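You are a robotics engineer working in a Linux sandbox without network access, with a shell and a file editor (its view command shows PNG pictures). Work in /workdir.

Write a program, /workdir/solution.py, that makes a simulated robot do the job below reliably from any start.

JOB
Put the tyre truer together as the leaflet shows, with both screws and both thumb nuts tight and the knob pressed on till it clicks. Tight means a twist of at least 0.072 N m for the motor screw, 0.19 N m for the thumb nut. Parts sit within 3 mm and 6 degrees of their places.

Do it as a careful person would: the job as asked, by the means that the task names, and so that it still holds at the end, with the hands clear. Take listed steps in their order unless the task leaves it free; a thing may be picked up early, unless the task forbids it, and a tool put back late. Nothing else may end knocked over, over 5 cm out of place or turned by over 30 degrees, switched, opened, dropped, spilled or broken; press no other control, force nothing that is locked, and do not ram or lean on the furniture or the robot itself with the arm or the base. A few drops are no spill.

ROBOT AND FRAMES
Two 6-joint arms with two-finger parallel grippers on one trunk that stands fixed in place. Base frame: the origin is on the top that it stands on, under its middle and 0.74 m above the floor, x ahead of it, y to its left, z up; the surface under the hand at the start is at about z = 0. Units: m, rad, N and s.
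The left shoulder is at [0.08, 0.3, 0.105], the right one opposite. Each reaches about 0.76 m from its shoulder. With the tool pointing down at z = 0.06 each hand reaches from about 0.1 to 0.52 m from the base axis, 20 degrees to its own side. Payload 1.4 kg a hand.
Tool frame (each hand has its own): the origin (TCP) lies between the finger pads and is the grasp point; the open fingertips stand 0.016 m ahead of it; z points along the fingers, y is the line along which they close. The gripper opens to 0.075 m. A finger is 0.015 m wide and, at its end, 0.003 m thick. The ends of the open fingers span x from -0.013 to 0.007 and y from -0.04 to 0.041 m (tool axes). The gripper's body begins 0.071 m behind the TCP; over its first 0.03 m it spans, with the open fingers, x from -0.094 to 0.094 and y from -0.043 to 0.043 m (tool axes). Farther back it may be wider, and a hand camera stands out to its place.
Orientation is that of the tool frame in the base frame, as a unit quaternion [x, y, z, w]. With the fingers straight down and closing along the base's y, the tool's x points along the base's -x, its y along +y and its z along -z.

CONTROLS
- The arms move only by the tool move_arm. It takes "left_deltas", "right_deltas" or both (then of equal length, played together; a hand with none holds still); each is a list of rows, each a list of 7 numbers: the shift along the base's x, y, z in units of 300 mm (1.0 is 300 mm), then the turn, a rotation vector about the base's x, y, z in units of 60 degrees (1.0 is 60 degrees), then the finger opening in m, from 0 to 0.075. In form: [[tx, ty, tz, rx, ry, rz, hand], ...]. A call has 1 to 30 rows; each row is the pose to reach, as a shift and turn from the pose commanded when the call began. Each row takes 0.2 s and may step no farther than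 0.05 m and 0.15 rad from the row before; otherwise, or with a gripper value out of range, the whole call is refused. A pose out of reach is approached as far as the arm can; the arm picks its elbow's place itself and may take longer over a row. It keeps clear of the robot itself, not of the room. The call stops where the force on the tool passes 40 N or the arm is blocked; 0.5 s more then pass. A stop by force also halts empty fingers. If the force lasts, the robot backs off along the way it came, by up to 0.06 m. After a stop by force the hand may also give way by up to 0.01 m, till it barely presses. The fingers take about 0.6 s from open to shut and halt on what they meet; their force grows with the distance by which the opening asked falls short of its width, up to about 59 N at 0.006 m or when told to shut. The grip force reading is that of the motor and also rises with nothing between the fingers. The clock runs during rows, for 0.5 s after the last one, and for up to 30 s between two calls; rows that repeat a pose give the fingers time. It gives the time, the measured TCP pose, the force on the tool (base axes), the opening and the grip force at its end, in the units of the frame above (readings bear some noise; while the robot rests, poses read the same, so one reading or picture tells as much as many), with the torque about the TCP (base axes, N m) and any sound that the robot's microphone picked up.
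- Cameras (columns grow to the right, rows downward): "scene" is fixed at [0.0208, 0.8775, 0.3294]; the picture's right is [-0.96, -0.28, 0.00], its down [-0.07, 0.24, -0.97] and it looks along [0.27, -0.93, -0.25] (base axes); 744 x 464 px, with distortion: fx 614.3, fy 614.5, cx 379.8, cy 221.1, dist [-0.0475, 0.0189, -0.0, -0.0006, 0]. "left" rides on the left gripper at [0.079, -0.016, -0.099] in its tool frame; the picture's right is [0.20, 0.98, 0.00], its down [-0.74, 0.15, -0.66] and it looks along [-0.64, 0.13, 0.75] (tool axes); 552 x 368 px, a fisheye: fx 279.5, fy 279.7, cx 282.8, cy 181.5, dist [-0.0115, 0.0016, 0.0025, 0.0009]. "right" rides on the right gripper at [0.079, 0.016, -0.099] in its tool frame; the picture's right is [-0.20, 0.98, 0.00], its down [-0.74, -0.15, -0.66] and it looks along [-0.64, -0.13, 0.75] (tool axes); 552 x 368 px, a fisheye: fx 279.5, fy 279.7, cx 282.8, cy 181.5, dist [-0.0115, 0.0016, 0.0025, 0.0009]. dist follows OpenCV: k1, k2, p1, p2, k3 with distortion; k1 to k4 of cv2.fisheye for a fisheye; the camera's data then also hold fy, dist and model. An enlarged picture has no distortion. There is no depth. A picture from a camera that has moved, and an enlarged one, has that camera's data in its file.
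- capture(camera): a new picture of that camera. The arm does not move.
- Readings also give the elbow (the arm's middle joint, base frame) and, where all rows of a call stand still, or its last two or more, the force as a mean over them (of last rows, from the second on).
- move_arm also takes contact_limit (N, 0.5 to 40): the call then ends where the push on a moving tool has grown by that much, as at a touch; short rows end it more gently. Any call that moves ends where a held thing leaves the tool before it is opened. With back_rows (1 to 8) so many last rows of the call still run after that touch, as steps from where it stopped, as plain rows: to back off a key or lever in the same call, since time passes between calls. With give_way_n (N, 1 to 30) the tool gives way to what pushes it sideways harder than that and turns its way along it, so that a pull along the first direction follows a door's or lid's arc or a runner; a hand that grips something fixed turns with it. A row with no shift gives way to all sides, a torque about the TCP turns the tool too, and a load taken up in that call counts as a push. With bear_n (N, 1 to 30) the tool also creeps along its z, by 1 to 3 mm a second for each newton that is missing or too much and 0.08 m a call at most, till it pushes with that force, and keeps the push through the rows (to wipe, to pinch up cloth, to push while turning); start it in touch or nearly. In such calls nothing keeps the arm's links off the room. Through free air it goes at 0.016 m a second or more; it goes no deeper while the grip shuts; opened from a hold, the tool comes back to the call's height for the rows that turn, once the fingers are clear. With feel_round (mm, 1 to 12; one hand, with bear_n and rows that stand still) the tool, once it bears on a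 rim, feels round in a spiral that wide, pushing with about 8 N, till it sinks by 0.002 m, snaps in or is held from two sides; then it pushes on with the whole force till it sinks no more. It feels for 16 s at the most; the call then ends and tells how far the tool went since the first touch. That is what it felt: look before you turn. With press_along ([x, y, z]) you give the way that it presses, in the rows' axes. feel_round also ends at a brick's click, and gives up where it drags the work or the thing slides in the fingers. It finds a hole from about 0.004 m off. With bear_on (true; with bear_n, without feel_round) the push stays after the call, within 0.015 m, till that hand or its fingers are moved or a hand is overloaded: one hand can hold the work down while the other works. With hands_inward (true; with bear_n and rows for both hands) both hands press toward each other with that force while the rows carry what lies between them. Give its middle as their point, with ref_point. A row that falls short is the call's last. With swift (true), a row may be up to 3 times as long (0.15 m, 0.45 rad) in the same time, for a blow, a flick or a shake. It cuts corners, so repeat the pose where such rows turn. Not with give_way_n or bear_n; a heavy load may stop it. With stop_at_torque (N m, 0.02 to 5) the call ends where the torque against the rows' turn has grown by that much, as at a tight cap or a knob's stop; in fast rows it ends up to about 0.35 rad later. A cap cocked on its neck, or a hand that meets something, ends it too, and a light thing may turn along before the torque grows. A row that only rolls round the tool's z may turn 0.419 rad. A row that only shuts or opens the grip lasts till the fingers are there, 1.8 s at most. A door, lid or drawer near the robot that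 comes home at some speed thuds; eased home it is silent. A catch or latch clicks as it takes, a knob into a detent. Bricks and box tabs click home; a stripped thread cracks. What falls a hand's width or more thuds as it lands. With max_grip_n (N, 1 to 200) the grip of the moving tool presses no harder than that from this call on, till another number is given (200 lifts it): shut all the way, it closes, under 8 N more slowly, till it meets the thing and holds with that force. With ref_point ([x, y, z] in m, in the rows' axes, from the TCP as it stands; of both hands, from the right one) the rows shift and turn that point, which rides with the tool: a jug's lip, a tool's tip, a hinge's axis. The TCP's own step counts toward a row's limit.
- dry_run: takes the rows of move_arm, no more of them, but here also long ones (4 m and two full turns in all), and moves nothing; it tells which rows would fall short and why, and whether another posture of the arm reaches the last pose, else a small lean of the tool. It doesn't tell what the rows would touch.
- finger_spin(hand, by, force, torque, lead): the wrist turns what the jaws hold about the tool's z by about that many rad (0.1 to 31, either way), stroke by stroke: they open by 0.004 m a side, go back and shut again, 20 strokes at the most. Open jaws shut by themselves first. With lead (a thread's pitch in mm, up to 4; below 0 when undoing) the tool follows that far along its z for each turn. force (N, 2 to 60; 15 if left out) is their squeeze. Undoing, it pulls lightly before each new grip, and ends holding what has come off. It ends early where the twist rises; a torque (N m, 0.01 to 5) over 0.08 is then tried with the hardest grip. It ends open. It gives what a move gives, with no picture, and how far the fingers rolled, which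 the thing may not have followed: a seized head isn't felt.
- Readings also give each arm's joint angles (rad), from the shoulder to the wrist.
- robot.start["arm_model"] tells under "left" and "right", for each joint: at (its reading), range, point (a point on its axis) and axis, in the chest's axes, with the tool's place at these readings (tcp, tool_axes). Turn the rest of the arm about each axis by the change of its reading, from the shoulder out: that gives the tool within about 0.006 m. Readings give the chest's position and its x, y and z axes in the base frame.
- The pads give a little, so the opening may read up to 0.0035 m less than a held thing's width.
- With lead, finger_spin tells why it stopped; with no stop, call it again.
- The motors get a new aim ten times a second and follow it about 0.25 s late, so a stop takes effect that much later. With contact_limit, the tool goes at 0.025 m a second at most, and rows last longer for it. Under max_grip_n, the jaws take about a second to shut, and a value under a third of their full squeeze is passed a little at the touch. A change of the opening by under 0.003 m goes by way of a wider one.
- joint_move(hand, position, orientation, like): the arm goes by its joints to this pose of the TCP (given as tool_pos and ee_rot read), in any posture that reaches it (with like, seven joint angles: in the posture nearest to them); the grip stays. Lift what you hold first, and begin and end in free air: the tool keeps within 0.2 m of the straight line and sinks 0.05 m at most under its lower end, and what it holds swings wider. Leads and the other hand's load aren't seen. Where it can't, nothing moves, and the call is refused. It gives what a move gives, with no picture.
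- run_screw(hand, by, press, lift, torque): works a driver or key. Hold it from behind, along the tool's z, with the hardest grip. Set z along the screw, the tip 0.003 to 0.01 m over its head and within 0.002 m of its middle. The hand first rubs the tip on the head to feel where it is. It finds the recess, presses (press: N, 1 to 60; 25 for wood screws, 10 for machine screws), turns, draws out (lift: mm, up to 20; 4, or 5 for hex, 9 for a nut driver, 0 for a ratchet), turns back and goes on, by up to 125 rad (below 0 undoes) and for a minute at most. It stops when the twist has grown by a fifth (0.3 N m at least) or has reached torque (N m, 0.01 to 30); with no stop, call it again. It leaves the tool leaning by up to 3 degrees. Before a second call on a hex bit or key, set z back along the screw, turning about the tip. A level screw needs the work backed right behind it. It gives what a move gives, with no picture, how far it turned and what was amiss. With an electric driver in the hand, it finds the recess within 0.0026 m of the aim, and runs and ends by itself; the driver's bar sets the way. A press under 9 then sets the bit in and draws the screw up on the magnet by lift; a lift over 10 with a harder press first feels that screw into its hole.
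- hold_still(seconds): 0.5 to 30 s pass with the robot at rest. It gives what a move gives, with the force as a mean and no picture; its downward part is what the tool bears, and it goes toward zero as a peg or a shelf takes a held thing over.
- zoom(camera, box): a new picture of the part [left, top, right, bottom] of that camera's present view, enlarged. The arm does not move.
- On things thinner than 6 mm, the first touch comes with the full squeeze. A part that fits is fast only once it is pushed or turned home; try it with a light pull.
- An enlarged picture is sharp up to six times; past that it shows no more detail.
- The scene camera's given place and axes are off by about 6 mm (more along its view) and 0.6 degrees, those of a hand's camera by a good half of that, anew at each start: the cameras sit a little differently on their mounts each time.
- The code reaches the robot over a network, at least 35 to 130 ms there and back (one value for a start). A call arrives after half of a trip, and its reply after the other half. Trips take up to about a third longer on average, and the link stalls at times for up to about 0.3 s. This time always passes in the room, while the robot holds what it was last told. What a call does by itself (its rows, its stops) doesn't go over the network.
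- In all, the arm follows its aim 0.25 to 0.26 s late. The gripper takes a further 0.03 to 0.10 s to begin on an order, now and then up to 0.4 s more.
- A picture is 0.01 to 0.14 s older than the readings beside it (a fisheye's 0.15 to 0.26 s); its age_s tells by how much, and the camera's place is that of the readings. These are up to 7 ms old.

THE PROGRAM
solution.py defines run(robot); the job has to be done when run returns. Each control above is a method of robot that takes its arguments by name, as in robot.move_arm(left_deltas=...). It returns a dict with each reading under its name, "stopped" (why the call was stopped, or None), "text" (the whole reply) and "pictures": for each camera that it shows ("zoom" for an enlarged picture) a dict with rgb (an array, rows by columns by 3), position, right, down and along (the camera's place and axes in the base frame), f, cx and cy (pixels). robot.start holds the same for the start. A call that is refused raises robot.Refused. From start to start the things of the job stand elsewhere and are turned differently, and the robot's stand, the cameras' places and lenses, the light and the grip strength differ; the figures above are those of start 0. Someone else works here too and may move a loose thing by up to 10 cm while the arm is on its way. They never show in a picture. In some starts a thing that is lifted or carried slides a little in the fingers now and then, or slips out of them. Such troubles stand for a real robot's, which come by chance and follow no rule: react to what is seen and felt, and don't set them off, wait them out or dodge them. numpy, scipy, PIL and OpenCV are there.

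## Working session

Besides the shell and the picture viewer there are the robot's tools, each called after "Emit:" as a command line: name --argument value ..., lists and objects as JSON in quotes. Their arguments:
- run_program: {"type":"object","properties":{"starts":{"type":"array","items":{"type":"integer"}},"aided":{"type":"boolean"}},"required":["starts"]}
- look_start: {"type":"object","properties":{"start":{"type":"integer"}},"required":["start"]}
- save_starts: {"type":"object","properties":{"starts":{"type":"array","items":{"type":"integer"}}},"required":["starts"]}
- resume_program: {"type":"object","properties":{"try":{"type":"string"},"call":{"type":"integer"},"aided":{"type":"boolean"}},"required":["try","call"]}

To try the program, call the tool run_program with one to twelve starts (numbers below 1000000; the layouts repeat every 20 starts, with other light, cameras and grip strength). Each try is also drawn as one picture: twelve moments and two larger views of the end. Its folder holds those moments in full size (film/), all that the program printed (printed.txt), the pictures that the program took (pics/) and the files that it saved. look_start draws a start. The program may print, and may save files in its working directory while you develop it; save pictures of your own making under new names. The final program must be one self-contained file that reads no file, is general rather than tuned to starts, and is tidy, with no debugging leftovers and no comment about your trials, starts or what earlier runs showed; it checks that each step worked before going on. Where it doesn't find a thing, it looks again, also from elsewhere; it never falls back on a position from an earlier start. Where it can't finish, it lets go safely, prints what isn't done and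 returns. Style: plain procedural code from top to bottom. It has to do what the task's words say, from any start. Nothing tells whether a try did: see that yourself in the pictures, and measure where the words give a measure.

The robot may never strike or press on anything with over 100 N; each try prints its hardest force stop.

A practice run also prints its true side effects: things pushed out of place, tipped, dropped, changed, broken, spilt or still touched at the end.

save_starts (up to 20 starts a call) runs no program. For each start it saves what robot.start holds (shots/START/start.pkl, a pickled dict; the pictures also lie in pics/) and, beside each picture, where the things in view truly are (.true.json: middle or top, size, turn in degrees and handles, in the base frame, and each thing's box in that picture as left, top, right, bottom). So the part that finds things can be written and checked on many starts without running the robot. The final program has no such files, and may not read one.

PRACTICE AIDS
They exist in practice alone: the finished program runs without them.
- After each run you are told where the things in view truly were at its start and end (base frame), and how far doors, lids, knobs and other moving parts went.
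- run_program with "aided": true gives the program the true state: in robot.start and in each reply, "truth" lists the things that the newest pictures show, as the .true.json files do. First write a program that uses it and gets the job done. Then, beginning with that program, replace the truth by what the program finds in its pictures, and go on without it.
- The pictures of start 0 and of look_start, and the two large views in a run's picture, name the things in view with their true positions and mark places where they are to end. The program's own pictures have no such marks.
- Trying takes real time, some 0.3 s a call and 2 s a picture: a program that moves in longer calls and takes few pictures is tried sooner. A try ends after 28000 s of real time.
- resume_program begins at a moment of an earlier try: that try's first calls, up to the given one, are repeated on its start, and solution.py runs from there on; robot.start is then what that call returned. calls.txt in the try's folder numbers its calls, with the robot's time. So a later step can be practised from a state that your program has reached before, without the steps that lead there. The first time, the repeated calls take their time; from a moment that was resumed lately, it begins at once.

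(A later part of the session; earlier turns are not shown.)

```bash
cd /workdir; cat mod/e_find.py mod/f_plan.py
```

```text
# ---------------------------------------------------------------- finding the parts

# Log of red over green, of blue over green and of brightness, each against the mat's; then their spreads.
LOOKS = {'mat': (0.02, 0.01, -0.05, 0.09, 0.05, 0.45), 'wood': (0.69, -0.05, 0.05, 0.055, 0.05, 0.4),
         'metal': (0.48, 0.19, 0.15, 0.08, 0.07, 0.45), 'dark': (0.44, 0.21, -0.95, 0.14, 0.08, 0.4),
         'brass': (0.6, -0.27, -0.05, 0.07, 0.08, 0.6), 'yellow': (0.65, -0.65, 0.25, 0.08, 0.15, 0.4),
         'orange': (0.88, -0.29, -0.1, 0.06, 0.07, 0.4), 'red': (1.55, 0.1, -0.9, 0.25, 0.12, 0.7)}
SHADES = [*LOOKS, 'other', 'covered']
ALIKE = [{'metal', 'dark'}, {'brass', 'yellow'}, {'brass', 'metal'}]
BODY = [box(-94, 9, -62, 62, -108, -55), box(-94, -25, -50, 50, -170, -108)]


def credit(expected, seen):
    """What a pixel says for a spot of a part; 'mat' stands for the ground round it."""
    if seen in ('mat', 'wood'):
        return 1.0 if expected == 'mat' else -1.0
    return 0.0 if seen == 'covered' else 1.0 if seen == expected else 0.3 if {seen, expected} in ALIKE else -0.3


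CREDIT = np.array([[credit(expected, seen) for seen in SHADES] for expected in SHADES], np.float32)


def own_hand(pic):
    """Where the picture shows its own gripper."""
    img = np.zeros(pic['rgb'].shape[:2], np.uint8)
    paint(img, pic, pic['fingers'] + BODY, tool_of(pic), 1, 0.003)
    return img > 0


def shades(pic):
    """Each pixel's place in SHADES."""
    if 'shades' not in pic:
        f, covered = np.log(cv2.GaussianBlur(pic['rgb'].astype(np.float32), (0, 0), 0.6) + 6), own_hand(pic)
        green = (mat_mask(pic) > 0) & ~covered
        if green.sum() > 3000 or 'green' not in arms[pic['hand']]:
            arms[pic['hand']]['green'] = np.median(f[green | ~green.any()][::7], 0)
        f -= arms[pic['hand']]['green']
        channels, least = (f[..., 0] - f[..., 1], f[..., 2] - f[..., 1], f[..., 1]), np.full(covered.shape, 14, np.float32)
        pic['shades'] = np.full(covered.shape, SHADES.index('other'), np.uint8)
        for i, look in enumerate(LOOKS.values()):
            d = sum(((c - mean) / spread) ** 2 for c, mean, spread in zip(channels, look[:3], look[3:]))
            pic['shades'][d < least], least = i, np.minimum(d, least)
        covered[[0, -1]] = covered[:, [0, -1]] = True
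        pic['shades'][covered] = SHADES.index('covered')
    return pic['shades']


def board_centre(pics):
    """The crossing of the grid about which the board's outline holds the most mat."""
    corner, size = np.array([-0.1, -0.85]), (90, 170)
    votes = sum(top_view(p, ((mat_mask(p) - 0.3) * ~own_hand(p)).astype(np.float32), p['T'], corner, size, 0.01) for p in pics)
    spots = corner + 0.01 * np.stack(np.indices(size), -1)
    centres = mat['origin'] + GRID * np.array([(i, j) for i in range(3, 12) for j in range(-6, 7)])
    return max(centres, key=lambda c: np.clip(votes, -0.5, 1)[(np.abs(spots - c) < BOARD - 0.005).all(-1)].sum())


def off_board(P):
    return (np.abs(P[..., :2] - world['board'][:2, 3]) - BOARD).max(-1)


def ground(P):
    return MAT_Z if world['board'] is None else np.where(off_board(P) < 0, MAT_Z, 0.0)


def assembly():
    return MODEL['bed'] + [solid for kind, at in world['fitted'] for solid in moved(MODEL[kind], at)]


def model_of(kind):
    return assembly() if kind == 'bed' else MODEL[kind]


def scene(without=None):
    """Everything that is known to stand about, as models with their poses."""
    m = mat['errors'][-3:]
    fixed = [(FEET, pose(rz(m[2]), [m[0], m[1], 0])), (FIXTURES, world['board']), (assembly(), world['bed'])]
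    loose = [(MODEL[part['kind']], part['pose']) for part in world['loose'] if part is not without]
    return [(model, O) for model, O in fixed + loose if O is not None]


def standing(model, R):
    """The model turned by R, with its middle over the origin and its lowest point at z = 0."""
    P = span(model) @ R.T
    return pose(R, -np.r_[(P.min(0) + P.max(0))[:2] / 2, P[:, 2].min()])


def template(model, rest):
    """Spots on the top of a resting model and round it, the look of each, and their spacing."""
    P = apply(rest, span(model))
    cell = np.sqrt(np.prod(np.ptp(P[:, :2], axis=0)) / 110)
    half = (P[:, :2].max(0) / cell).astype(int) + 4
    spots = (np.stack(np.indices(2 * half + 1), -1) - half).reshape(-1, 2) * cell
    eye = np.array([0, 0, 3.0])
    D = np.c_[spots, np.zeros(len(spots))] - eye
    depth = np.array([entry(s, apply(inv(rest), eye), D @ rest[:3, :3], -0.3 * MM) for s in model])
    hit = np.isfinite(depth.min(0))
    top = eye + D[hit] * depth.min(0)[hit, None]
    looks = [model[i]['look'] for i in depth.argmin(0)[hit]]
    apart = norm(spots[:, None] - top[:, :2])
    ring = np.nonzero(np.abs(apart.min(1) - 1.5 * MM - 1.5 * cell) < 0.5 * cell)[0]
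    P = np.vstack([top, np.c_[spots[ring], top[apart[ring].argmin(1), 2]]])
    return P, np.array([SHADES.index(look if look in LOOKS else 'other') for look in looks + ['mat'] * len(ring)]), cell


def view_weight(pic, P):
    """How well the picture shows these places from above."""
    v = pic['T'][:3, 3] - P
    steep = v[..., 2] / norm(v)
    shown = inside(pic, project(pic, apply(inv(pic['T']), P)), 0) & (steep > 0.45)
    return shown * steep ** 3 * np.minimum(pic['f'] / norm(v) / 1200, 2)


def agreement(views, P, table, R, places):
    """Mean credit of the spots P, turned by R, at each of many places."""
    total, seen = np.zeros(len(places)), np.full(len(places), 0.05 * len(P))
    for pic, shade in views:
        w = view_weight(pic, places)
        k = np.nonzero(w)[0]
        if len(k):
            C = inv(pic['T']).astype(np.float32)
            Q = apply(C, places[k]).astype(np.float32)[:, None] + (P @ (C[:3, :3] @ R).T).astype(np.float32)
            scale = np.float32(pic['f']) / np.maximum(Q[..., 2], np.float32(MM))
            u, v = [np.clip(Q[..., i] * scale + np.float32(c + 0.5), 0, shade.shape[1 - i] - 1).astype(np.int32)
                    for i, c in enumerate((pic['cx'], pic['cy']))]
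            found = shade[v, u]
            total[k] += w[k] * table[np.arange(len(P)), found].sum(1)
            shown = (found != SHADES.index('covered')).mean(1)
            seen[k] += w[k] * len(P) * np.sqrt(shown)
    return total / seen


def uncovered(pics, others):
    """The pictures' shades, without the things that are known already."""
    views = [(pic, shades(pic).copy()) for pic in pics]
    for pic, shade in views:
        for model, O in others:
            paint(shade, pic, model, O, SHADES.index('covered'), 0.002)
    return views


def lattice(low, high, step):
    return np.stack(np.meshgrid(*[np.arange(a, b + 1e-9, step) for a, b in zip(low, high)]), -1).reshape(-1, 2)


def guesses(model, rest, views, low, high, count):
    """The likeliest poses of a model that rests in this way within an area."""
    P, looks, cell = template(model, rest)
    table, step = CREDIT[looks], max(cell, 0.002)
    is_round = all(s['kind'] == 'hole' or (s['kind'] == 'rod' and s['axis'] == 2) for s in model) and abs(rest[2, 2]) > 0.9
    places = lattice(low, high, step)
    places = np.c_[places, ground(places)]
    middle = P[norm(P[:, :2]).argmin()][None]
    places = places[agreement(views, middle, np.where(CREDIT[:1] > 0, -1, CREDIT[:1] < 0), np.eye(3), places) > 0.2]
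    yaws = np.zeros(1) if is_round else np.arange(30) * np.pi / 15
    if not len(places):
        return []
    score, found = np.array([agreement(views, P[::2], table[::2], rz(yaw), places) for yaw in yaws]), []
    while len(found) < count and score.max() > 0.05:
        i, k = np.unravel_index(score.argmax(), score.shape)
        score[np.ix_(np.cos(yaws - yaws[i]) > 0.5, norm(places - places[k]) < 4 * step)] = -1
        near = lattice(places[k, :2] - step, places[k, :2] + step, step / 3)
        near, turns = np.c_[near, ground(near)], yaws[i] + (yaws[:1] if is_round else np.linspace(-0.15, 0.15, 7))
        fine = np.array([agreement(views, P, table, rz(yaw), near) for yaw in turns])
        i, k = np.unravel_index(fine.argmax(), fine.shape)
        found.append((fine.max(), pose(rz(turns[i]), near[k]) @ rest))
    return found


def shell(model, gap=0.003):
    """Points all over a model's surface."""
    P = []
    for solid in [s for s in model if s['kind'] in ('box', 'rod')]:
        C = corners(solid)
        if solid['kind'] == 'box':
            steps = [np.linspace(a, b, int((b - a) / gap) + 2) for a, b in zip(solid['lo'], solid['hi'])]
            Q = np.stack(np.meshgrid(*steps), -1).reshape(-1, 3)
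            P.append(Q[distance(solid, Q) > -1e-6])
        else:
            P += [C[:16] + u * (C[16:] - C[:16]) for u in np.linspace(0, 1, int(np.ptp(solid['a']) / gap) + 2)]
            P += [(end + end.mean(0)) / 2 for end in (C[:16], C[16:])]
    return np.vstack(P)


def grounded(model, O):
    """The pose moved up or down until the model touches the ground."""
    P = apply(O, shell(model))
    return shifted(O, UP * (ground(P) - P[:, 2]).max())


def obstacles(others):
    """The solids of these things, and the bounds of each in the outer axes."""
    solids = [(solid, inv(O), apply(O, corners(solid))) for model, O in others for solid in model if len(corners(solid))]
    return [s[:2] for s in solids], np.array([s[2].min(0) for s in solids]), np.array([s[2].max(0) for s in solids])


def room(P, near, most=0.02):
    """The least distance from the points to the obstacles, where that is under most."""
    solids, low, high = near
    apart = np.maximum(low - P.max(0), P.min(0) - high).max(1)
    for i in np.argsort(apart):
        if apart[i] < most:
            most = min(most, distance(solids[i][0], apply(solids[i][1], P)).min())
    return most


def lies_flat(kind, O, others):
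    """Whether nothing can be holding the part aslant: no board's edge and no other thing."""
    P = apply(O, shell(MODEL[kind]))
    edge = off_board(P)
    return kind != 'spindle' and (edge.max() < -0.002 or edge.min() > 0.002) and room(P, obstacles(others)) > 0.003


def best_views(pics, p, count):
    """Copies of the pictures that show a place best."""
    def worth(pic):
        u, v = np.clip(project(pic, apply(inv(pic['T']), p)), 0, np.array(pic['rgb'].shape[1::-1]) - 1).astype(int)
        return view_weight(pic, p) * (shades(pic)[v, u] != SHADES.index('covered'))
    return [dict(pic) for pic in sorted(pics, key=worth)[::-1][:count] if worth(pic) > 0]


def untwisted(kind, O, like):
    """A round part's pose, turned about its own axis to lie nearest to another."""
    if kind not in ROUND:
        return O
    axis = O[:3, :3] @ ROUND[kind][1]
    return swung(O, apply(O, ROUND[kind][0]), axis * (offset(like, O)[3:] @ axis))


def refit_bed(pics, O, others):
    """The bed's pose from its edges where it is only roughly known, and the share of them that fit."""
    tries = [nudge(O, np.r_[d, 0, 0, 0, a]) for d in lattice([-0.015] * 2, [0.015] * 2, 0.0015) for a in np.linspace(-0.1, 0.1, 11)]
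    O = search_edges(pics, assembly(), tries, others, 3 * MM, 1.5)
    return fit_edges(pics, assembly(), O, [0.004, 0.004, 0, 0, 0, 0.05], np.geomspace(3, 0.4, 9), others, 2 * MM)


def refit(kind, pics, O, others, either_way=True):
    """A lying part's pose from its edges, and the share of them that fit."""
    if kind == 'bed':
        return refit_bed(pics, O, others)
    model = MODEL[kind]
    gap = np.ptp(span(model), axis=0).max() / 40
    reaches, spread = np.geomspace(1.5 + 2.5 * gap / MM, 0.5, 15 if gap > MM else 6), [0.004, 0.004, 0, 0, 0, 0.15]
    if gap < MM:
        O = search_edges(pics, model, [shifted(O, [*d, 0]) for d in lattice([-0.004] * 2, [0.004] * 2, 0.0004)], others, gap, 0.3)
        reaches, spread[5] = reaches[2:], spread[5] * (abs(O[2, 2]) < 0.7)
    starts = [O, swung(O, apply(O, span(model).mean(0)), UP * np.pi)][:1 + (kind == 'clamp' and either_way)]
    if not lies_flat(kind, O, others):
        spread, middle = [0.004, 0.004, 0.002, 0.1, 0.1, spread[5]], apply(O, span(model).mean(0))
        leans = np.arange(0, 0.75 if gap < MM else 0.3, 0.14) if abs(off_board(middle)) < 20 * gap and tilt(O) < 0.03 else [0]
        starts = [grounded(model, swung(T, middle, [0, -a, 0])) if a else T for T in starts for a in leans]
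    found, share = max((fit_edges(pics, model, T, spread, reaches, others, gap) for T in starts), key=lambda fit: fit[1])
    return untwisted(kind, found, O), share


def find(kind, R, pics, low, high, others):
    """The pose of a part that rests as R turns it within an area, and how sure that is."""
    model, views, best = model_of(kind), uncovered(pics, others), (None, 0.0)
    found = guesses(model, standing(model, R), views, low, high, 4)
    for score, O in [g for g in found if g[0] > max(found, key=lambda g: g[0])[0] - 0.15]:
        O, share = refit(kind, best_views(pics, apply(O, span(model).mean(0)), 4), O, others)
        if room(apply(O, shell(model)), obstacles(others)) > -0.003:
            best = max(best, (O, (score + share) / 2), key=lambda b: b[1])
    return best


# ---------------------------------------------------------------- choosing grasps

LEANS = (0, 0.15, -0.15, 0.3, -0.3, 0.45, 0.6)
ALL_ROUND = np.arange(24) * np.pi / 12
ALONG, ACROSS = (0, np.pi), (np.pi / 2, -np.pi / 2)


def pinch(at, yaw, lean, depth, aside=0.0):
    """Tool pose in a part's axes at which the fingertips reach depth past the point at (all in mm)."""
    return hand_pose(np.array(at) * MM, yaw, lean, yaw) @ pose(p=np.array([-aside, 0, depth - 15.5]) * MM)


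def grasp(width, at, depth, yaws, leans, cost=0.0, aside=0.0, use='fit'):
    """Tool poses that the part's symmetry makes one and the same grasp.

    use: to 'fit' the part, to 'raise' it when it has fallen over, or to 'shift' it as it lies.
    """
    poses = [pinch(at, yaw, lean, depth, aside) for yaw in yaws for lean in leans]
    return dict(width=width * MM, cost=cost, use=use, poses=poses)


GRASPS = {
    'knob': [grasp(22, (0, 0, 11), 5, ALL_ROUND, [lean]) for lean in LEANS],
    'motor': [grasp(53.3, (-14.65, -29, 26), 5.6, [yaw], [lean]) for yaw in ACROSS for lean in LEANS]
    + [grasp(28, (-12, -29, 26), 5, [yaw], [lean], 0.5) for yaw in ALONG for lean in LEANS],
    'screw': [grasp(9, (0, 0, 12.3), 3.3, ALL_ROUND, [lean]) for lean in LEANS]
    + [grasp(9, (0, 0, 12.3), 1.4, ALL_ROUND, [lean], 0, -3 * np.sign(lean), 'raise') for lean in (0.74, 0.8, -0.58, -0.64)]
    + [grasp(9, (0, 0, 12.3), 2.2, ALL_ROUND, [lean], 0, 0, 'shift') for lean in (1.37, -1.37)]
    + [grasp(9, (0, 0, 12.3), 1.6, ALL_ROUND, [-1.05], 0, 2.5, 'shift')]
    + [grasp(9, (0, 0, 12.3), 1.6, ALL_ROUND, [1.69], 0, 2.5, 'shift')],
    'spindle': [grasp(6.4, (0, 0, 15.8), -5, ACROSS, LEANS)]
    + [grasp(31.6, (0, 0, 15.8), 4, ALONG, [lean], 1.0) for lean in LEANS],
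    'clamp': [grasp(25, (x, 0, 15.4), 3, [yaw], [lean], abs(x) / 60) for x in (0, -12, 12) for yaw in ALONG for lean in LEANS],
    'nut': [grasp(24.6, (0, 0, 10), 4, ALL_ROUND, [lean]) for lean in LEANS]
    + [grasp(24.6, (0, 0, 10), 3, ALL_ROUND, [lean], 0, 0, 'raise') for lean in (0.75, 0.45, -0.45, -0.6)],
    'block': [grasp(18.8, (x, 0, 35.5), 3, [yaw], [lean], abs(x) / 60) for x in (0, -15, 15) for yaw in ALONG for lean in LEANS],
}
# Heights over a part's seat (mm) at which it meets its pins and at which it is let go, and how far the jaws open then.
FIT = {'knob': (9.8, 0, 10), 'motor': (11, 0, 10), 'screw': (10.8, 5.7, 5), 'spindle': (8.6, 0, 8), 'clamp': (26.2, 4.2, 6),
       'nut': (7, 5.7, 12), 'block': (11, 5, 3)}


def finger_points(stations, gap):
    """Points on the outside of the finger on the side of +y, closed."""
    z, *sizes = np.array(FINGER[::-1]).T
    P = []
    for level in stations:
        x0, x1, thick = [np.interp(level, z, size) for size in sizes]
        P += [(x, y, level) for x in np.linspace(x0, x1, int((x1 - x0) / gap) + 2) for y in (0, thick)]
    return np.array(P) * MM


FINGER_POINTS = [finger_points(np.linspace(16.5, -9, 11), 2.5), finger_points(np.linspace(-14, -50, 8), 6)]
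# The gripper's body, the wrist, and the camera on its stalk.
BODY_POINTS = [shell([box(-94, 9, -45, 45, -101, -55)], 0.012), shell([rod(2, (-44, 0), -250, -101, 48)], 0.03),
               shell([box(9, 98, -36, 36, -135, -82)], 0.015)]


def hand_points(opening):
    return [np.vstack([(P + [0, opening / 2, 0]) * [1, s, 1] for s in (-1, 1)]) for P in FINGER_POINTS] + BODY_POINTS


def clearance(clouds, T, near, most=0.008):
    """The least distance to the obstacles and the least height over the ground of points that ride on the tool."""
    height = np.inf
    for P in [apply(T, cloud) for cloud in clouds]:
        most, height = room(P, near, most), min(height, (P[:, 2] - ground(P)).min())
    return most, height


def effort(hand, T, opening, lift, near):
    """How awkward it is to work at the pose T and up to lift over it; inf where that can't be done."""
    free = spare(hand, T)
    free = min(free, spare(hand, shifted(T, UP * lift + 0.003 * outward(hand, T)))) if free > 0.04 else free
    if free < 0.04:
        return np.inf
    clouds = hand_points(opening)
    clear, height = clearance(clouds, T, near)
    if clear < 0.7 * MM or height < MM:
        return np.inf
    clear = min(clear, clearance(clouds[:2], shifted(T, UP * 0.012), near)[0], clearance(clouds[1:], T, near)[1])
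    return (3 * (1 - clear / 0.008) ** 2 + max(0, 1 - free / 0.2) ** 2 + 2 * np.arccos(min(-T[2, 2], 1)) ** 2
            + (norm(T[:2, 3] - shoulder(hand)[:2]) / 0.52) ** 6)


def in_sight(hand, T, kind, O):
    """Whether the hand's camera, with the tool at T, sees most of the top of a part at O past the things on the bed."""
    P = span(MODEL[kind])
    top = apply(O, P[P[:, 2] > P[:, 2].max() - 0.1 * MM])
    return hidden(assembly(), world['bed'], (T @ arms[hand]['mount'])[:3, 3], top, 2 * MM).mean() < 0.3


def grasp_effort(hand, kind, O, G, opening, lift, near):
    cost = effort(hand, O @ G, opening, lift, near)
    return cost + (cost < np.inf and kind == 'screw' and not in_sight(hand, O @ G, kind, O))


def ways(kind, *uses):
    return [(hand, i) for hand in SIDE for i, entry in enumerate(GRASPS[kind]) if entry['use'] in uses]


def options(kind, O, slack, lift, near, among):
    """For each hand and grasp that can hold the part at O: the least effort, its tool pose in the part's axes, the opening."""
    found = {}
    for hand, i in among:
        entry = GRASPS[kind][i]
        for extra, cost in slack:
            opening, cost = min(entry['width'] + extra, OPEN), cost + entry['cost'] + world['failed'].count((kind, hand, i))
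            best = min([(grasp_effort(hand, kind, O, G, opening, lift, near) + cost, G, opening) for G in entry['poses']],
                       key=lambda option: option[0])
            if best[0] < found.get((hand, i), [np.inf])[0]:
                found[hand, i] = best
            if best[0] < 1.5:
                break
    return found


TO_TAKE = ((0.016, 0), (0.011, 0.3), (0.007, 1.0))


def resting_places(kind, R, yaws, near):
    """Poses on the mat with room for a part that is turned by R and then by the yaws: a list for each of a few spots."""
    rest, centre = standing(MODEL[kind], R), world['board'][:2, 3]
    P = apply(rest, shell(MODEL[kind], 0.008))
    slim, radius = np.abs(P[:, :2]).max(0).min() + 0.008, norm(P[:, :2]).max()
    spots = [(room(np.array([[*p, MAT_Z + 0.003]]), near, radius + 0.045), *p)
             for p in lattice(centre - BOARD + slim, centre + BOARD - slim, 0.0125)]
    chosen = []
    for _, x, y in sorted((abs(x - 0.27) + 0.3 * abs(y) - 6 * clear, x, y) for clear, x, y in spots if clear > slim):
        if len(chosen) < 7 and all(np.hypot(x - p[0], y - p[1]) > 0.08 for p in chosen):
            chosen.append((x, y))
            poses = [pose(rz(yaw), [x, y, MAT_Z]) @ rest for yaw in yaws]
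            yield [S for S in poses if room(apply(S, P), near) > 0.008 and off_board(apply(S, P)).max() < -0.003]


def handiest(found):
    return dict(sorted(found.items(), key=lambda item: item[1][0])[:8])


def by_way_of_mat(kind, R, takes, onward, near):
    """The best route that puts a part down, turned by R, where one of the onward grasps can take it; a cost comes first."""
    best, floor = (np.inf,), min(t[0] for t in takes.values()) + 2 * min(p[0] for p in onward.values())
    yaws = [0] if kind in ('knob', 'screw', 'nut') and R[2, 2] == 1 else ALL_ROUND[::2]
    for places in resting_places(kind, R, yaws, near):
        for S in places:
            again = options(kind, S, TO_TAKE[:1], 0.025, near, onward)
            downs = options(kind, S, TO_TAKE[1:2], 0.025, near, takes) if again else {}
            for key in downs:
                cost = takes[key][0] + downs[key][0] + min(again[k][0] + 2 * onward[k][0] for k in again)
                if cost < best[0]:
                    best = cost, *key, takes[key], downs[key], S
        if best[0] < floor + 1.5:
            break
    return best


def plan(part, seat):
    """The next carry toward a seat: the hand, its grasp, how it takes the part, how it lets go, and where if not there."""
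    kind, O, near = part['kind'], part['pose'], obstacles(scene(part))
    mouth, release, slack = np.array(FIT[kind]) * MM
    takes = options(kind, O, TO_TAKE, 0.025, near, ways(kind, 'fit', *['raise'] * int(tilt(O) > 0.3)))
    puts = options(kind, shifted(seat, UP * release), [(slack, 0)], mouth - release + 0.012, near, ways(kind, 'fit'))
    routes = [(takes[key][0] + 2 * puts[key][0], *key, takes[key], puts[key], None) for key in takes if key in puts]
    best, detour = min(routes, key=lambda route: route[0], default=(np.inf,)), 5 if kind == 'screw' else 1.5
    if takes and puts and best[0] > min(t[0] for t in takes.values()) + 2 * min(p[0] for p in puts.values()) + detour + 0.5:
        route = by_way_of_mat(kind, np.eye(3), handiest(takes), handiest(puts), near)
        best = route if route[0] + detour < best[0] else best
    if best[0] == np.inf and kind in FALLEN and tilt(O) > 1:
        takes = options(kind, O, TO_TAKE, 0.025, near, ways(kind, 'shift'))
        if takes:
            best = by_way_of_mat(kind, FALLEN[kind], takes, dict.fromkeys(ways(kind, 'raise'), (0.5,)), near)
    if best[0] == np.inf:
        raise Trouble(f'no hand can bring the {kind} to its place')
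    return best[1:]


# Turning by strokes: the height on the seated part down to which the fingers reach, how far aside on the pads its axis
# lies, the opening and the lift for going back (all in mm), and the leans to choose from.
STROKE = {'screw': (11, 2, 13.5, 9, (0.1, 0.18, 0.26)), 'nut': (5, -3, 40, 0, (0, 0.1, 0.2, 0.3, 0.4))}


def plan_strokes(kind, seat, near):
    """The hand, the tool's pose in the seat's axes at the start of a clockwise stroke, and the stroke's angle."""
    level, aside, opening, lift, leans = STROKE[kind]
    shut, wide, step, best = hand_points(GRASPS[kind][0]['width']), hand_points(opening * MM), np.pi / 24, (0, None)
    for hand in SIDE:
        for lean in leans:
            G = pinch((0, 0, 0), 0, lean, 1, aside)
            G = shifted(G, UP * (level * MM - apply(G, shut[0])[:, 2].min()))
            poses = [shifted(seat @ pose(rz(-i * step)) @ G, UP * 0.002) for i in range(48)]
            passes = [min(spare(hand, T), spare(hand, shifted(T, UP * (lift + FIT[kind][1]) * MM + 0.003 * outward(hand, T)))) > 0.05
                      and min(clearance(shut, T, near)[0], clearance(wide, shifted(T, UP * lift * MM), near)[0]) > 0.5 * MM
                      for T in poses] * 2
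            ends = [ok and clearance(wide, T, near, 0.0015)[0] for ok, T in zip(passes, poses)] * 2
            sees = [ok and in_sight(hand, T, kind, seat) for ok, T in zip(passes, poses)] * 2
            for first, n in [(first, n) for first in range(48) for n in range(4, 27)]:
                worth = n * (1 - 0.6 * lean) * max(sees[first], 0.9 * sees[first + n]) * (1 + 120 * ends[first])
                if worth > best[0] and min(ends[first], ends[first + n]) > 0 and all(passes[first:first + n]):
                    best = worth, (hand, pose(rz(-first * step)) @ G, n * step)
    return best[1]
```

```bash
cd /workdir; cat mod/g_move.py; sed -n 1,250p mod/h_work.py
```

```text
# ---------------------------------------------------------------- getting about

def raised(hand, T, z):
    """T lifted to the height z and tipped outward as little as the arm needs."""
    tries = (pose(turn(-lean * sideways(hand, T)) @ T[:3, :3], [*T[:2, 3], z]) for lean in np.arange(0, 1.2, 0.03))
    best = (-np.inf, T)
    for lifted in tries:
        best = max(best, (spare(hand, lifted), lifted), key=lambda b: b[0])
        if best[0] > 0.03:
            break
    if best[0] < -0.03:
        raise Trouble('a pose is out of reach')
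    return best[1]


def column(hand, T, z):
    """Poses straight up from T to the height z."""
    n = int(max(z - T[2, 3], 0) / 0.015 + 0.9)
    return [T] + [raised(hand, T, T[2, 3] + (z - T[2, 3]) * (i + 1) / n) for i in range(n)]


def past_shoulder(hand, T):
    """T moved outward as far as it takes for the hand's camera to pass its own shoulder."""
    camera = (T @ arms[hand]['mount'])[:3, 3]
    return shifted(T, outward(hand, T) * max(0.125 - norm((camera - shoulder(hand))[:2]), 0))


def bulk(hand, jaws):
    """Points on the hand and on what it holds, in the tool's axes."""
    load = arms[hand]['load']
    if load:
        return hand_points(load['width']) + [apply(load['held'], shell(MODEL[load['part']['kind']]))]
    return hand_points(jaws)


def surroundings(hand):
    load = arms[hand]['load']
    return obstacles(scene(load['part'] if load else None))


def travel(hand, B, jaws=None, least=0.0):
    """Go up as far as the things on the way ask for, across by the joints, and down to the true pose B."""
    arm, A = arms[hand], tool_pose(hand)
    clouds, near = bulk(hand, max(arm['jaws'], jaws or 0)), surroundings(hand)
    if norm((A - B)[:2, 3]) > 0.04:
        least = max(least, 0.06 + max(T[2, 3] - apply(T, np.vstack(clouds))[:, 2].min() for T in (A, B)))
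    for z in [*np.arange(max(min(A[2, 3], B[2, 3]), least), 0.18, 0.015), 0.18]:
        rise, fall = column(hand, A, z), column(hand, B, z)[::-1]
        a, b = read_angles(hand) if len(rise) == 1 else angles_for(hand, rise[-1]), angles_for(hand, fall[0])
        n = int(max(np.abs(b - a).max() / 0.1, norm(offset(rise[-1], fall[0])[:3]) / 0.035)) + 1
        across = [true_pose(hand, c)[0] for c in np.linspace(a, b, n + 1)[1:-1]]
        across = [past_shoulder(hand, T if T[2, 3] > z else raised(hand, T, z)) for T in across]
        if all(min(clearance(clouds, T, near, 0.015)) > 0.014 for T in [rise[-1], *across, fall[0]]):
            break
    arm['lead'] = np.zeros(6)
    first = [command(hand, T) for T in rise[1:]]
    if jaws is not None and first and not arm['load']:
        glide(hand, first)
        first = []
    done = glide(hand, first + [command(hand, T) for T in across + fall + fall[-1:]], jaws)
    say('  travel', hand, 'z', round(z, 3), 'to', B[:3, 3] * 1e3, 't', link['reply']['t'])  # dev
    check_load(hand)
    if not done:
        raise Trouble('the arm was stopped on its way')


def holds(hand, width):
    return -0.004 < reading(hand, 'finger_gap') - width < 0.003


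def check_load(hand):
    """Make sure that the fingers still hold what they took."""
    load, gap = arms[hand]['load'], float(reading(hand, 'finger_gap'))
    if load and not holds(hand, load['width']):
        say('GAP', reading(hand, 'finger_gap'), tool_pose(hand)[:3, 3] * 1e3)  # dev
        arms[hand]['load'] = dict(load, width=gap + MM) if gap > 0.002 else None
        raise Trouble(f"the {load['part']['kind']} slipped in the fingers")


def leaning(hand, x, y, z, yaw):
    """The most upright pose at a place, mirrored for the right hand and kept over the board."""
    y = min(y, 0.46 if world['board'] is None else 0.41 + world['board'][1, 3] * SIDE[hand])
    return raised(hand, hand_pose([x, y * SIDE[hand], z], yaw * SIDE[hand]), z)


def park(hand):
    if not arms[hand]['parked']:
        travel(hand, leaning(hand, 0.25, 0.42, 0.17, 0.5))
        arms[hand]['parked'] = True


def use(hand):
    park('left' if hand == 'right' else 'right')


def hover_over(hand, T, jaws=None):
    """Travel to the lowest pose over T that is well clear of everything, and choose the side to come in from."""
    use(hand)
    clouds, near = bulk(hand, jaws), surroundings(hand)
    lift = next(h for h in np.arange(0.012, 0.2, 0.004) if h > 0.07 or min(clearance(clouds, shifted(T, UP * h), near, 0.01)) > 0.009)
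    aside = 0.004 * sideways(hand, T)
    arms[hand]['side'] = max((1, -1), key=lambda s: clearance(clouds, shifted(T, s * aside + UP * 0.012), near)[0])
    above = raised(hand, T, T[2, 3] + lift)
    travel(hand, above, jaws)
    return above


def come_down(hand, T, lift):
    """Come down to a true pose, always from the same side, so that the joints' play is taken up alike each time."""
    goal, now, s = command(hand, T), arms[hand]['aim'], arms[hand]['side']
    top, sidestep = shifted(goal, UP * lift), s * np.r_[0.005 * sideways(hand, T), 0, 0, 0.03]
    up = [shifted(now, UP * (top[2, 3] - now[2, 3]))] * 2 if now[2, 3] < top[2, 3] else [pose(top[:3, :3], np.r_[top[:2, 3], now[2, 3]])]
    heights = [*np.arange(lift, 0.011, -0.004), *np.arange(min(lift, 0.01), 0.0005, -0.002), 0, 0]
    stops = up + [nudge(top, sidestep * u) for u in (1, 1, 0.5)] + [shifted(goal, UP * z) for z in heights]
    done = glide(hand, stops, step=0.02)
    check_load(hand)
    return done


def correct(hand, T, gain):
    """Learn from how far the tool has come to rest from T."""
    arm, error = arms[hand], offset(T, tool_pose(hand))
    limit = np.repeat([0.009, 0.05], 3)
    arm['lead'] = np.clip(arm['lead'] + gain * error, -limit, limit)
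    return error


def line_up(hand, T, lift=0.008):
    arrived = come_down(hand, T, lift)
    fix(hand)
    say('    line up', offset(T, tool_pose(hand)) * 1e3)  # dev
    correct(hand, T, 0.85 * arrived)


# ---------------------------------------------------------------- looking for things

COUNT = {'motor': 1, 'block': 1, 'spindle': 1, 'clamp': 1, 'knob': 1, 'nut': 2, 'screw': 2}
# Where the left hand looks from (x, y, yaw); the right hand's are mirrored.
VIEWS = [(0.33, 0.24, -0.5), (0.44, 0.26, -0.1), (0.37, 0.35, 1.25), (0.36, 0.49, 1.3), (0.25, 0.4, 1.35), (0.28, 0.26, -1.38),
         (0.24, 0.24, -1.8), (0.24, 0.12, -1.63), (0.22, 0.02, -2.45), (0.34, 0.02, -1.7), (0.42, 0.08, -0.61)]
SURE = 0.56


def tour(hand, views, z, measure_tips=False):
    """Wide pictures from a row of places."""
    pics, tips = [], []
    for i, (x, y, yaw) in enumerate(views):
        try:
            travel(hand, leaning(hand, x, y, z, yaw), OPEN, z - 0.02)
        except Trouble:
            continue
        pics.append(fix(hand))
        keep(pics[-1], f'{hand}{i}')  # dev
        if measure_tips and i % 3 == 0:
            tips.append(fingertip_offset(hand))
    if tips:
        arms[hand]['mount'] = shifted(arms[hand]['mount'], -np.median(tips, 0))
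        say('tips', np.array(tips) * 1e3)  # dev
        solve_errors()
    park(hand)
    if sum(pic['fixed'] for pic in pics) < 3:
        raise Trouble('the mat was not found')
    return [pic for pic in pics if pic['fixed']]


def first_look():
    """Measure both arms on the mat's grid, and the board's place on it."""
    for hand in SIDE:
        glide(hand, [command(hand, T) for T in column(hand, tool_pose(hand), 0.16)])
    left = tour('left', VIEWS, 0.17, True)
    world['board'] = pose(p=[*board_centre(left), MAT_Z])
    right = tour('right', VIEWS, 0.17, True)
    slip = np.r_[board_centre(left) - board_centre(right), 0]
    say('slip', slip)  # dev
    for pic in right:
        pic['T'] = shifted(pic['T'], slip)
    for taken in mat['fixes']:
        taken['camera'] = shifted(taken['camera'], slip * (taken['hand'] == 'right'))
    for _ in range(3):
        solve_errors()
    return left + right


def work_area():
    x, y = world['board'][:2, 3]
    return np.array([0.06, max(y - 0.45, -0.6)]), np.array([x + 0.17, min(y + 0.45, 0.6)])


def spot_things(pics, least, fallen):
    """Add to the world what the pictures show of the things that are not known yet; True once all are."""
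    if world['bed'] is None:
        O, sure = find('bed', np.eye(3), pics, *work_area(), scene())
        say('found bed', round(sure, 2), O is not None and O[:3, 3] * 1e3)  # dev
        if sure < least - 0.08:
            return False
        world['bed'] = O
    for kind in COUNT:
        while missing(kind):
            O, sure = max((find(kind, R, pics, *work_area(), scene()) for R in rests(kind)[:1 + fallen]), key=lambda found: found[1])
            say('found', kind, round(sure, 2), O is not None and (O[:3, 3] * 1e3, round(np.degrees(heading(O))), round(np.degrees(tilt(O)))))  # dev
            if sure < least:
                break
            world['loose'].append(dict(kind=kind, pose=O))
    return not any(map(missing, COUNT))


def missing(kind):
    return COUNT[kind] - sum(part['kind'] == kind for part in world['loose']) - sum(k == kind for k, _ in world['fitted'])


def search_all(pics, fallen=False):
    """Find the bed and every part, looking again from other places as long as any is missing."""
    for shift in ((0.02, 0.04, 0.2), (-0.03, -0.03, -0.2)):
        if spot_things(pics, SURE, fallen) or spot_things(pics, SURE, True):
            return
        for hand in SIDE:
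            use(hand)
            pics = pics[-33:] + tour(hand, np.array(VIEWS) + shift, 0.15)
    spot_things(pics, SURE - 0.1, True)
    if world['bed'] is None:
        raise Trouble('the bed was not found')


def middle_of(kind, O):
    """The middle of a part at a pose, and its radius."""
    P = span(MODEL[kind])
    middle = (P.min(0) + P.max(0)) / 2
    return apply(O, middle), norm(P - middle).max()


def close_up(hand, kind, O):
    """A wide picture and an enlarged one of where a part is expected."""
    middle, radius = middle_of(kind, O)
    return [fix(hand), look_at(hand, middle, 1.1 * radius + 0.012)]


def follow_bed(pics, others, reach=3):
    """Bring the bed's pose up to date."""
    O, share = fit_edges(pics, assembly(), world['bed'], [0.003, 0.003, 0, 0, 0, 0.03], np.geomspace(reach, 0.4, 6), others, 1.5 * MM)
    if share < 0.5:
        say('bed share', share)  # dev
        O, share = max((O, share), refit_bed(pics, world['bed'], others), key=lambda fit: fit[1])
    if share < 0.4:
        raise Trouble('the bed is not where it was')
    say('      bed', offset(O, world['bed'])[[0, 1, 5]] * 1e3, round(share, 2))  # dev
    world['bed'] = O


# ---------------------------------------------------------------- taking and putting

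def look_again(hand, part, any_way=False):
    """Bring a lying part's pose up to date; False if it is turned otherwise than it was."""
    kind, old, others = part['kind'], part['pose'], scene(part)
    pics, middle = close_up(hand, kind, old), middle_of(kind, old)[0][:2]
    O, share = refit(kind, pics[1:], old, others, any_way)
    for R in rests(kind) if any_way and kind in FALLEN else ():
        guess = find(kind, R, pics[1:], middle - 0.012, middle + 0.012, others)[0]
        other, better = (O, share) if guess is None else refit(kind, pics[1:], guess, others)
        if better > share + 0.08:
            O, share = other, better
    say('    look', kind, offset(O, old) * 1e3, round(share, 2), pics[0]['fixed'])  # dev
    keep(pics[1], 'look', (MODEL[kind], O))  # dev
    if share < 0.45:
        raise Trouble(f'the {kind} is not where it was')
    part['pose'] = O
    return norm(offset(O, old)[3:]) < 0.2


def look_in_hand(pic, load):
    """Bring a held part's pose in the tool's axes up to date; False if it is in view and yet not found."""
    model, gap = MODEL[load['part']['kind']], middle_of(load['part']['kind'], load['held'])[1] / 25
    own, others = [dict(pic, T=arms[pic['hand']]['mount'])], [(assembly(), inv(tool_of(pic)) @ world['bed'])]
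    shown, whole = [len(seen_edges(own[0], model, load['held'], things, gap)[0]) for things in (others, [])]
    if shown < 0.7 * whole:
        say('      hidden in hand', shown, whole)  # dev
        return True
    spread, reaches = [0.002, 0.001, 0.0005, 0.02, 0.05, 0.02], (2.5, 1.8, 1.3, 1, 0.7, 0.5, 0.4)
    held, share = fit_edges(own, model, load['held'], spread, reaches, others, gap, load['anchor'])
    if share < 0.6:
        step = np.clip(0.75 * gap, 0.6 * MM, 1.5 * MM)
        tries = [swung(shifted(load['held'], np.array([x, 0, z]) * step), np.array([0, 0, 0.012]), [0, pitch, 0])
                 for x in range(-8, 9) for z in range(-3, 14) for pitch in np.linspace(-0.4, 0.4, 21)]
        slid = search_edges(own, model, tries, others, gap, 0.6 * step / MM)
        slid, better = fit_edges(own, model, slid, np.add(spread, [0, 0, step, 0, 0, 0]), reaches[2:], others, gap)
        say('      slid?', offset(slid, load['held']) * 1e3, round(share, 2), round(better, 2))  # dev
        if better > max(share + 0.12, 0.55):
            held, share, load['anchor'] = slid, better, slid
    say('      in hand', offset(held, load['anchor']) * 1e3, round(share, 2))  # dev
    keep(pic, 'hand', (model, tool_of(pic) @ held))  # dev
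    if share > 0.42:
        load['held'] = held
    return share > 0.42


def take(hand, part, width, G, opening):
    """Grip a lying part with the tool at G in its axes; False if it lies otherwise than planned for."""
    kind = part['kind']
    hover_over(hand, part['pose'] @ G, opening)
    if not look_again(hand, part, True):
        return False
    top = apply(part['pose'], span(MODEL[kind]))[:, 2].max()
    lift = np.clip(top + 0.003 - apply(part['pose'] @ G, [0, 0, 0.0155])[2], 0.008, 0.016)
    line_up(hand, shifted(part['pose'] @ G, UP * (lift + 0.003)))
    for attempt in range(5):
        come_down(hand, part['pose'] @ G, lift)
        if not look_again(hand, part):
            return False
        error = correct(hand, part['pose'] @ G, 0.7)
        say('    at grasp', error * 1e3)  # dev
        if norm(error[:2]) < 0.0011 + 0.0004 * attempt and abs(error[2]) < 0.0014 + 0.0003 * attempt:
            break
    else:
        raise Trouble(f'the fingers did not get round the {kind}')
    set_jaws(hand, 0, 5, max_grip_n=200)
    say('  gripped', kind, reading(hand, 'finger_gap') * 1e3, reading(hand, 'finger_force'))  # dev
    if not holds(hand, width):
        set_jaws(hand, opening)
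        raise Trouble(f'the fingers did not grip the {kind}')
    pics = close_up(hand, kind, part['pose'])
    held = nudge(np.eye(4), offset(inv(tool_pose(hand)) @ part['pose'] @ G, np.eye(4)) * [1, 0, 1, 0, 1, 0]) @ inv(G)
    load = dict(part=part, width=width, held=held, anchor=held)
    if not look_in_hand(pics[1], load):
        set_jaws(hand, opening)
        raise Trouble(f'the {kind} does not sit well in the fingers')
    arms[hand]['load'] = dict(load, anchor=load['held'])
    return True


def let_go(hand, slack):
    arm = arms[hand]
    load, arm['load'] = arm['load'], None
    load['part']['pose'] = tool_pose(hand) @ load['held']
    set_jaws(hand, load['width'] + slack)
    glide(hand, [shifted(arm['aim'], UP * 0.012)])


def set_down(hand, S):
    """Put the held part on the mat at the pose S."""
    load = arms[hand]['load']
    kind = load['part']['kind']
    hover_over(hand, S @ inv(load['held']))
    look_in_hand(close_up(hand, kind, tool_pose(hand) @ load['held'])[1], load)
    T = S @ inv(load['held'])
    line_up(hand, shifted(T, UP * 0.007))
    for press in (0.002, 0.004, 0.007):
        come_down(hand, shifted(T, -UP * press), 0.01)
        fix(hand)
        say('    set down', offset(T, tool_pose(hand)) * 1e3, reading(hand, 'force'))  # dev
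        if tool_pose(hand)[2, 3] < T[2, 3] + 0.0007:
            break
    let_go(hand, 0.011)
    load['part']['pose'] = grounded(MODEL[kind], pose(S[:3, :3], load['part']['pose'][:3, 3]))


def study(hand, load):
    """Measure the bed and the held part afresh; the part's pose and the enlarged picture."""
    kind = load['part']['kind']
    pics = close_up(hand, kind, tool_pose(hand) @ load['held'])
    if not look_in_hand(pics[1], load):
        raise Trouble(f'the {kind} has moved in the fingers')
    follow_bed(pics, [(MODEL[kind], tool_pose(hand) @ load['held'])])
    return tool_pose(hand) @ load['held'], pics[1]


def clicked():
    return 'snap' in link['heard'] or 'click' in link['heard']


def put_in(hand, at):
    """Bring the held part on to its pins, or into its hole, and push it down to where it is let go."""
    arm = arms[hand]
    load, kind = arm['load'], arm['load']['part']['kind']
    mouth, release, slack = np.array(FIT[kind]) * MM
    dip = min(0.006, mouth - release + 0.002)

    def tool_at(height):
        return shifted(world['bed'] @ at, UP * height) @ inv(load['held'])

    above = hover_over(hand, tool_at(mouth))
    link['heard'] = ''
    study(hand, load)
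    if above[2, 3] > tool_at(mouth + 0.02)[2, 3]:
```

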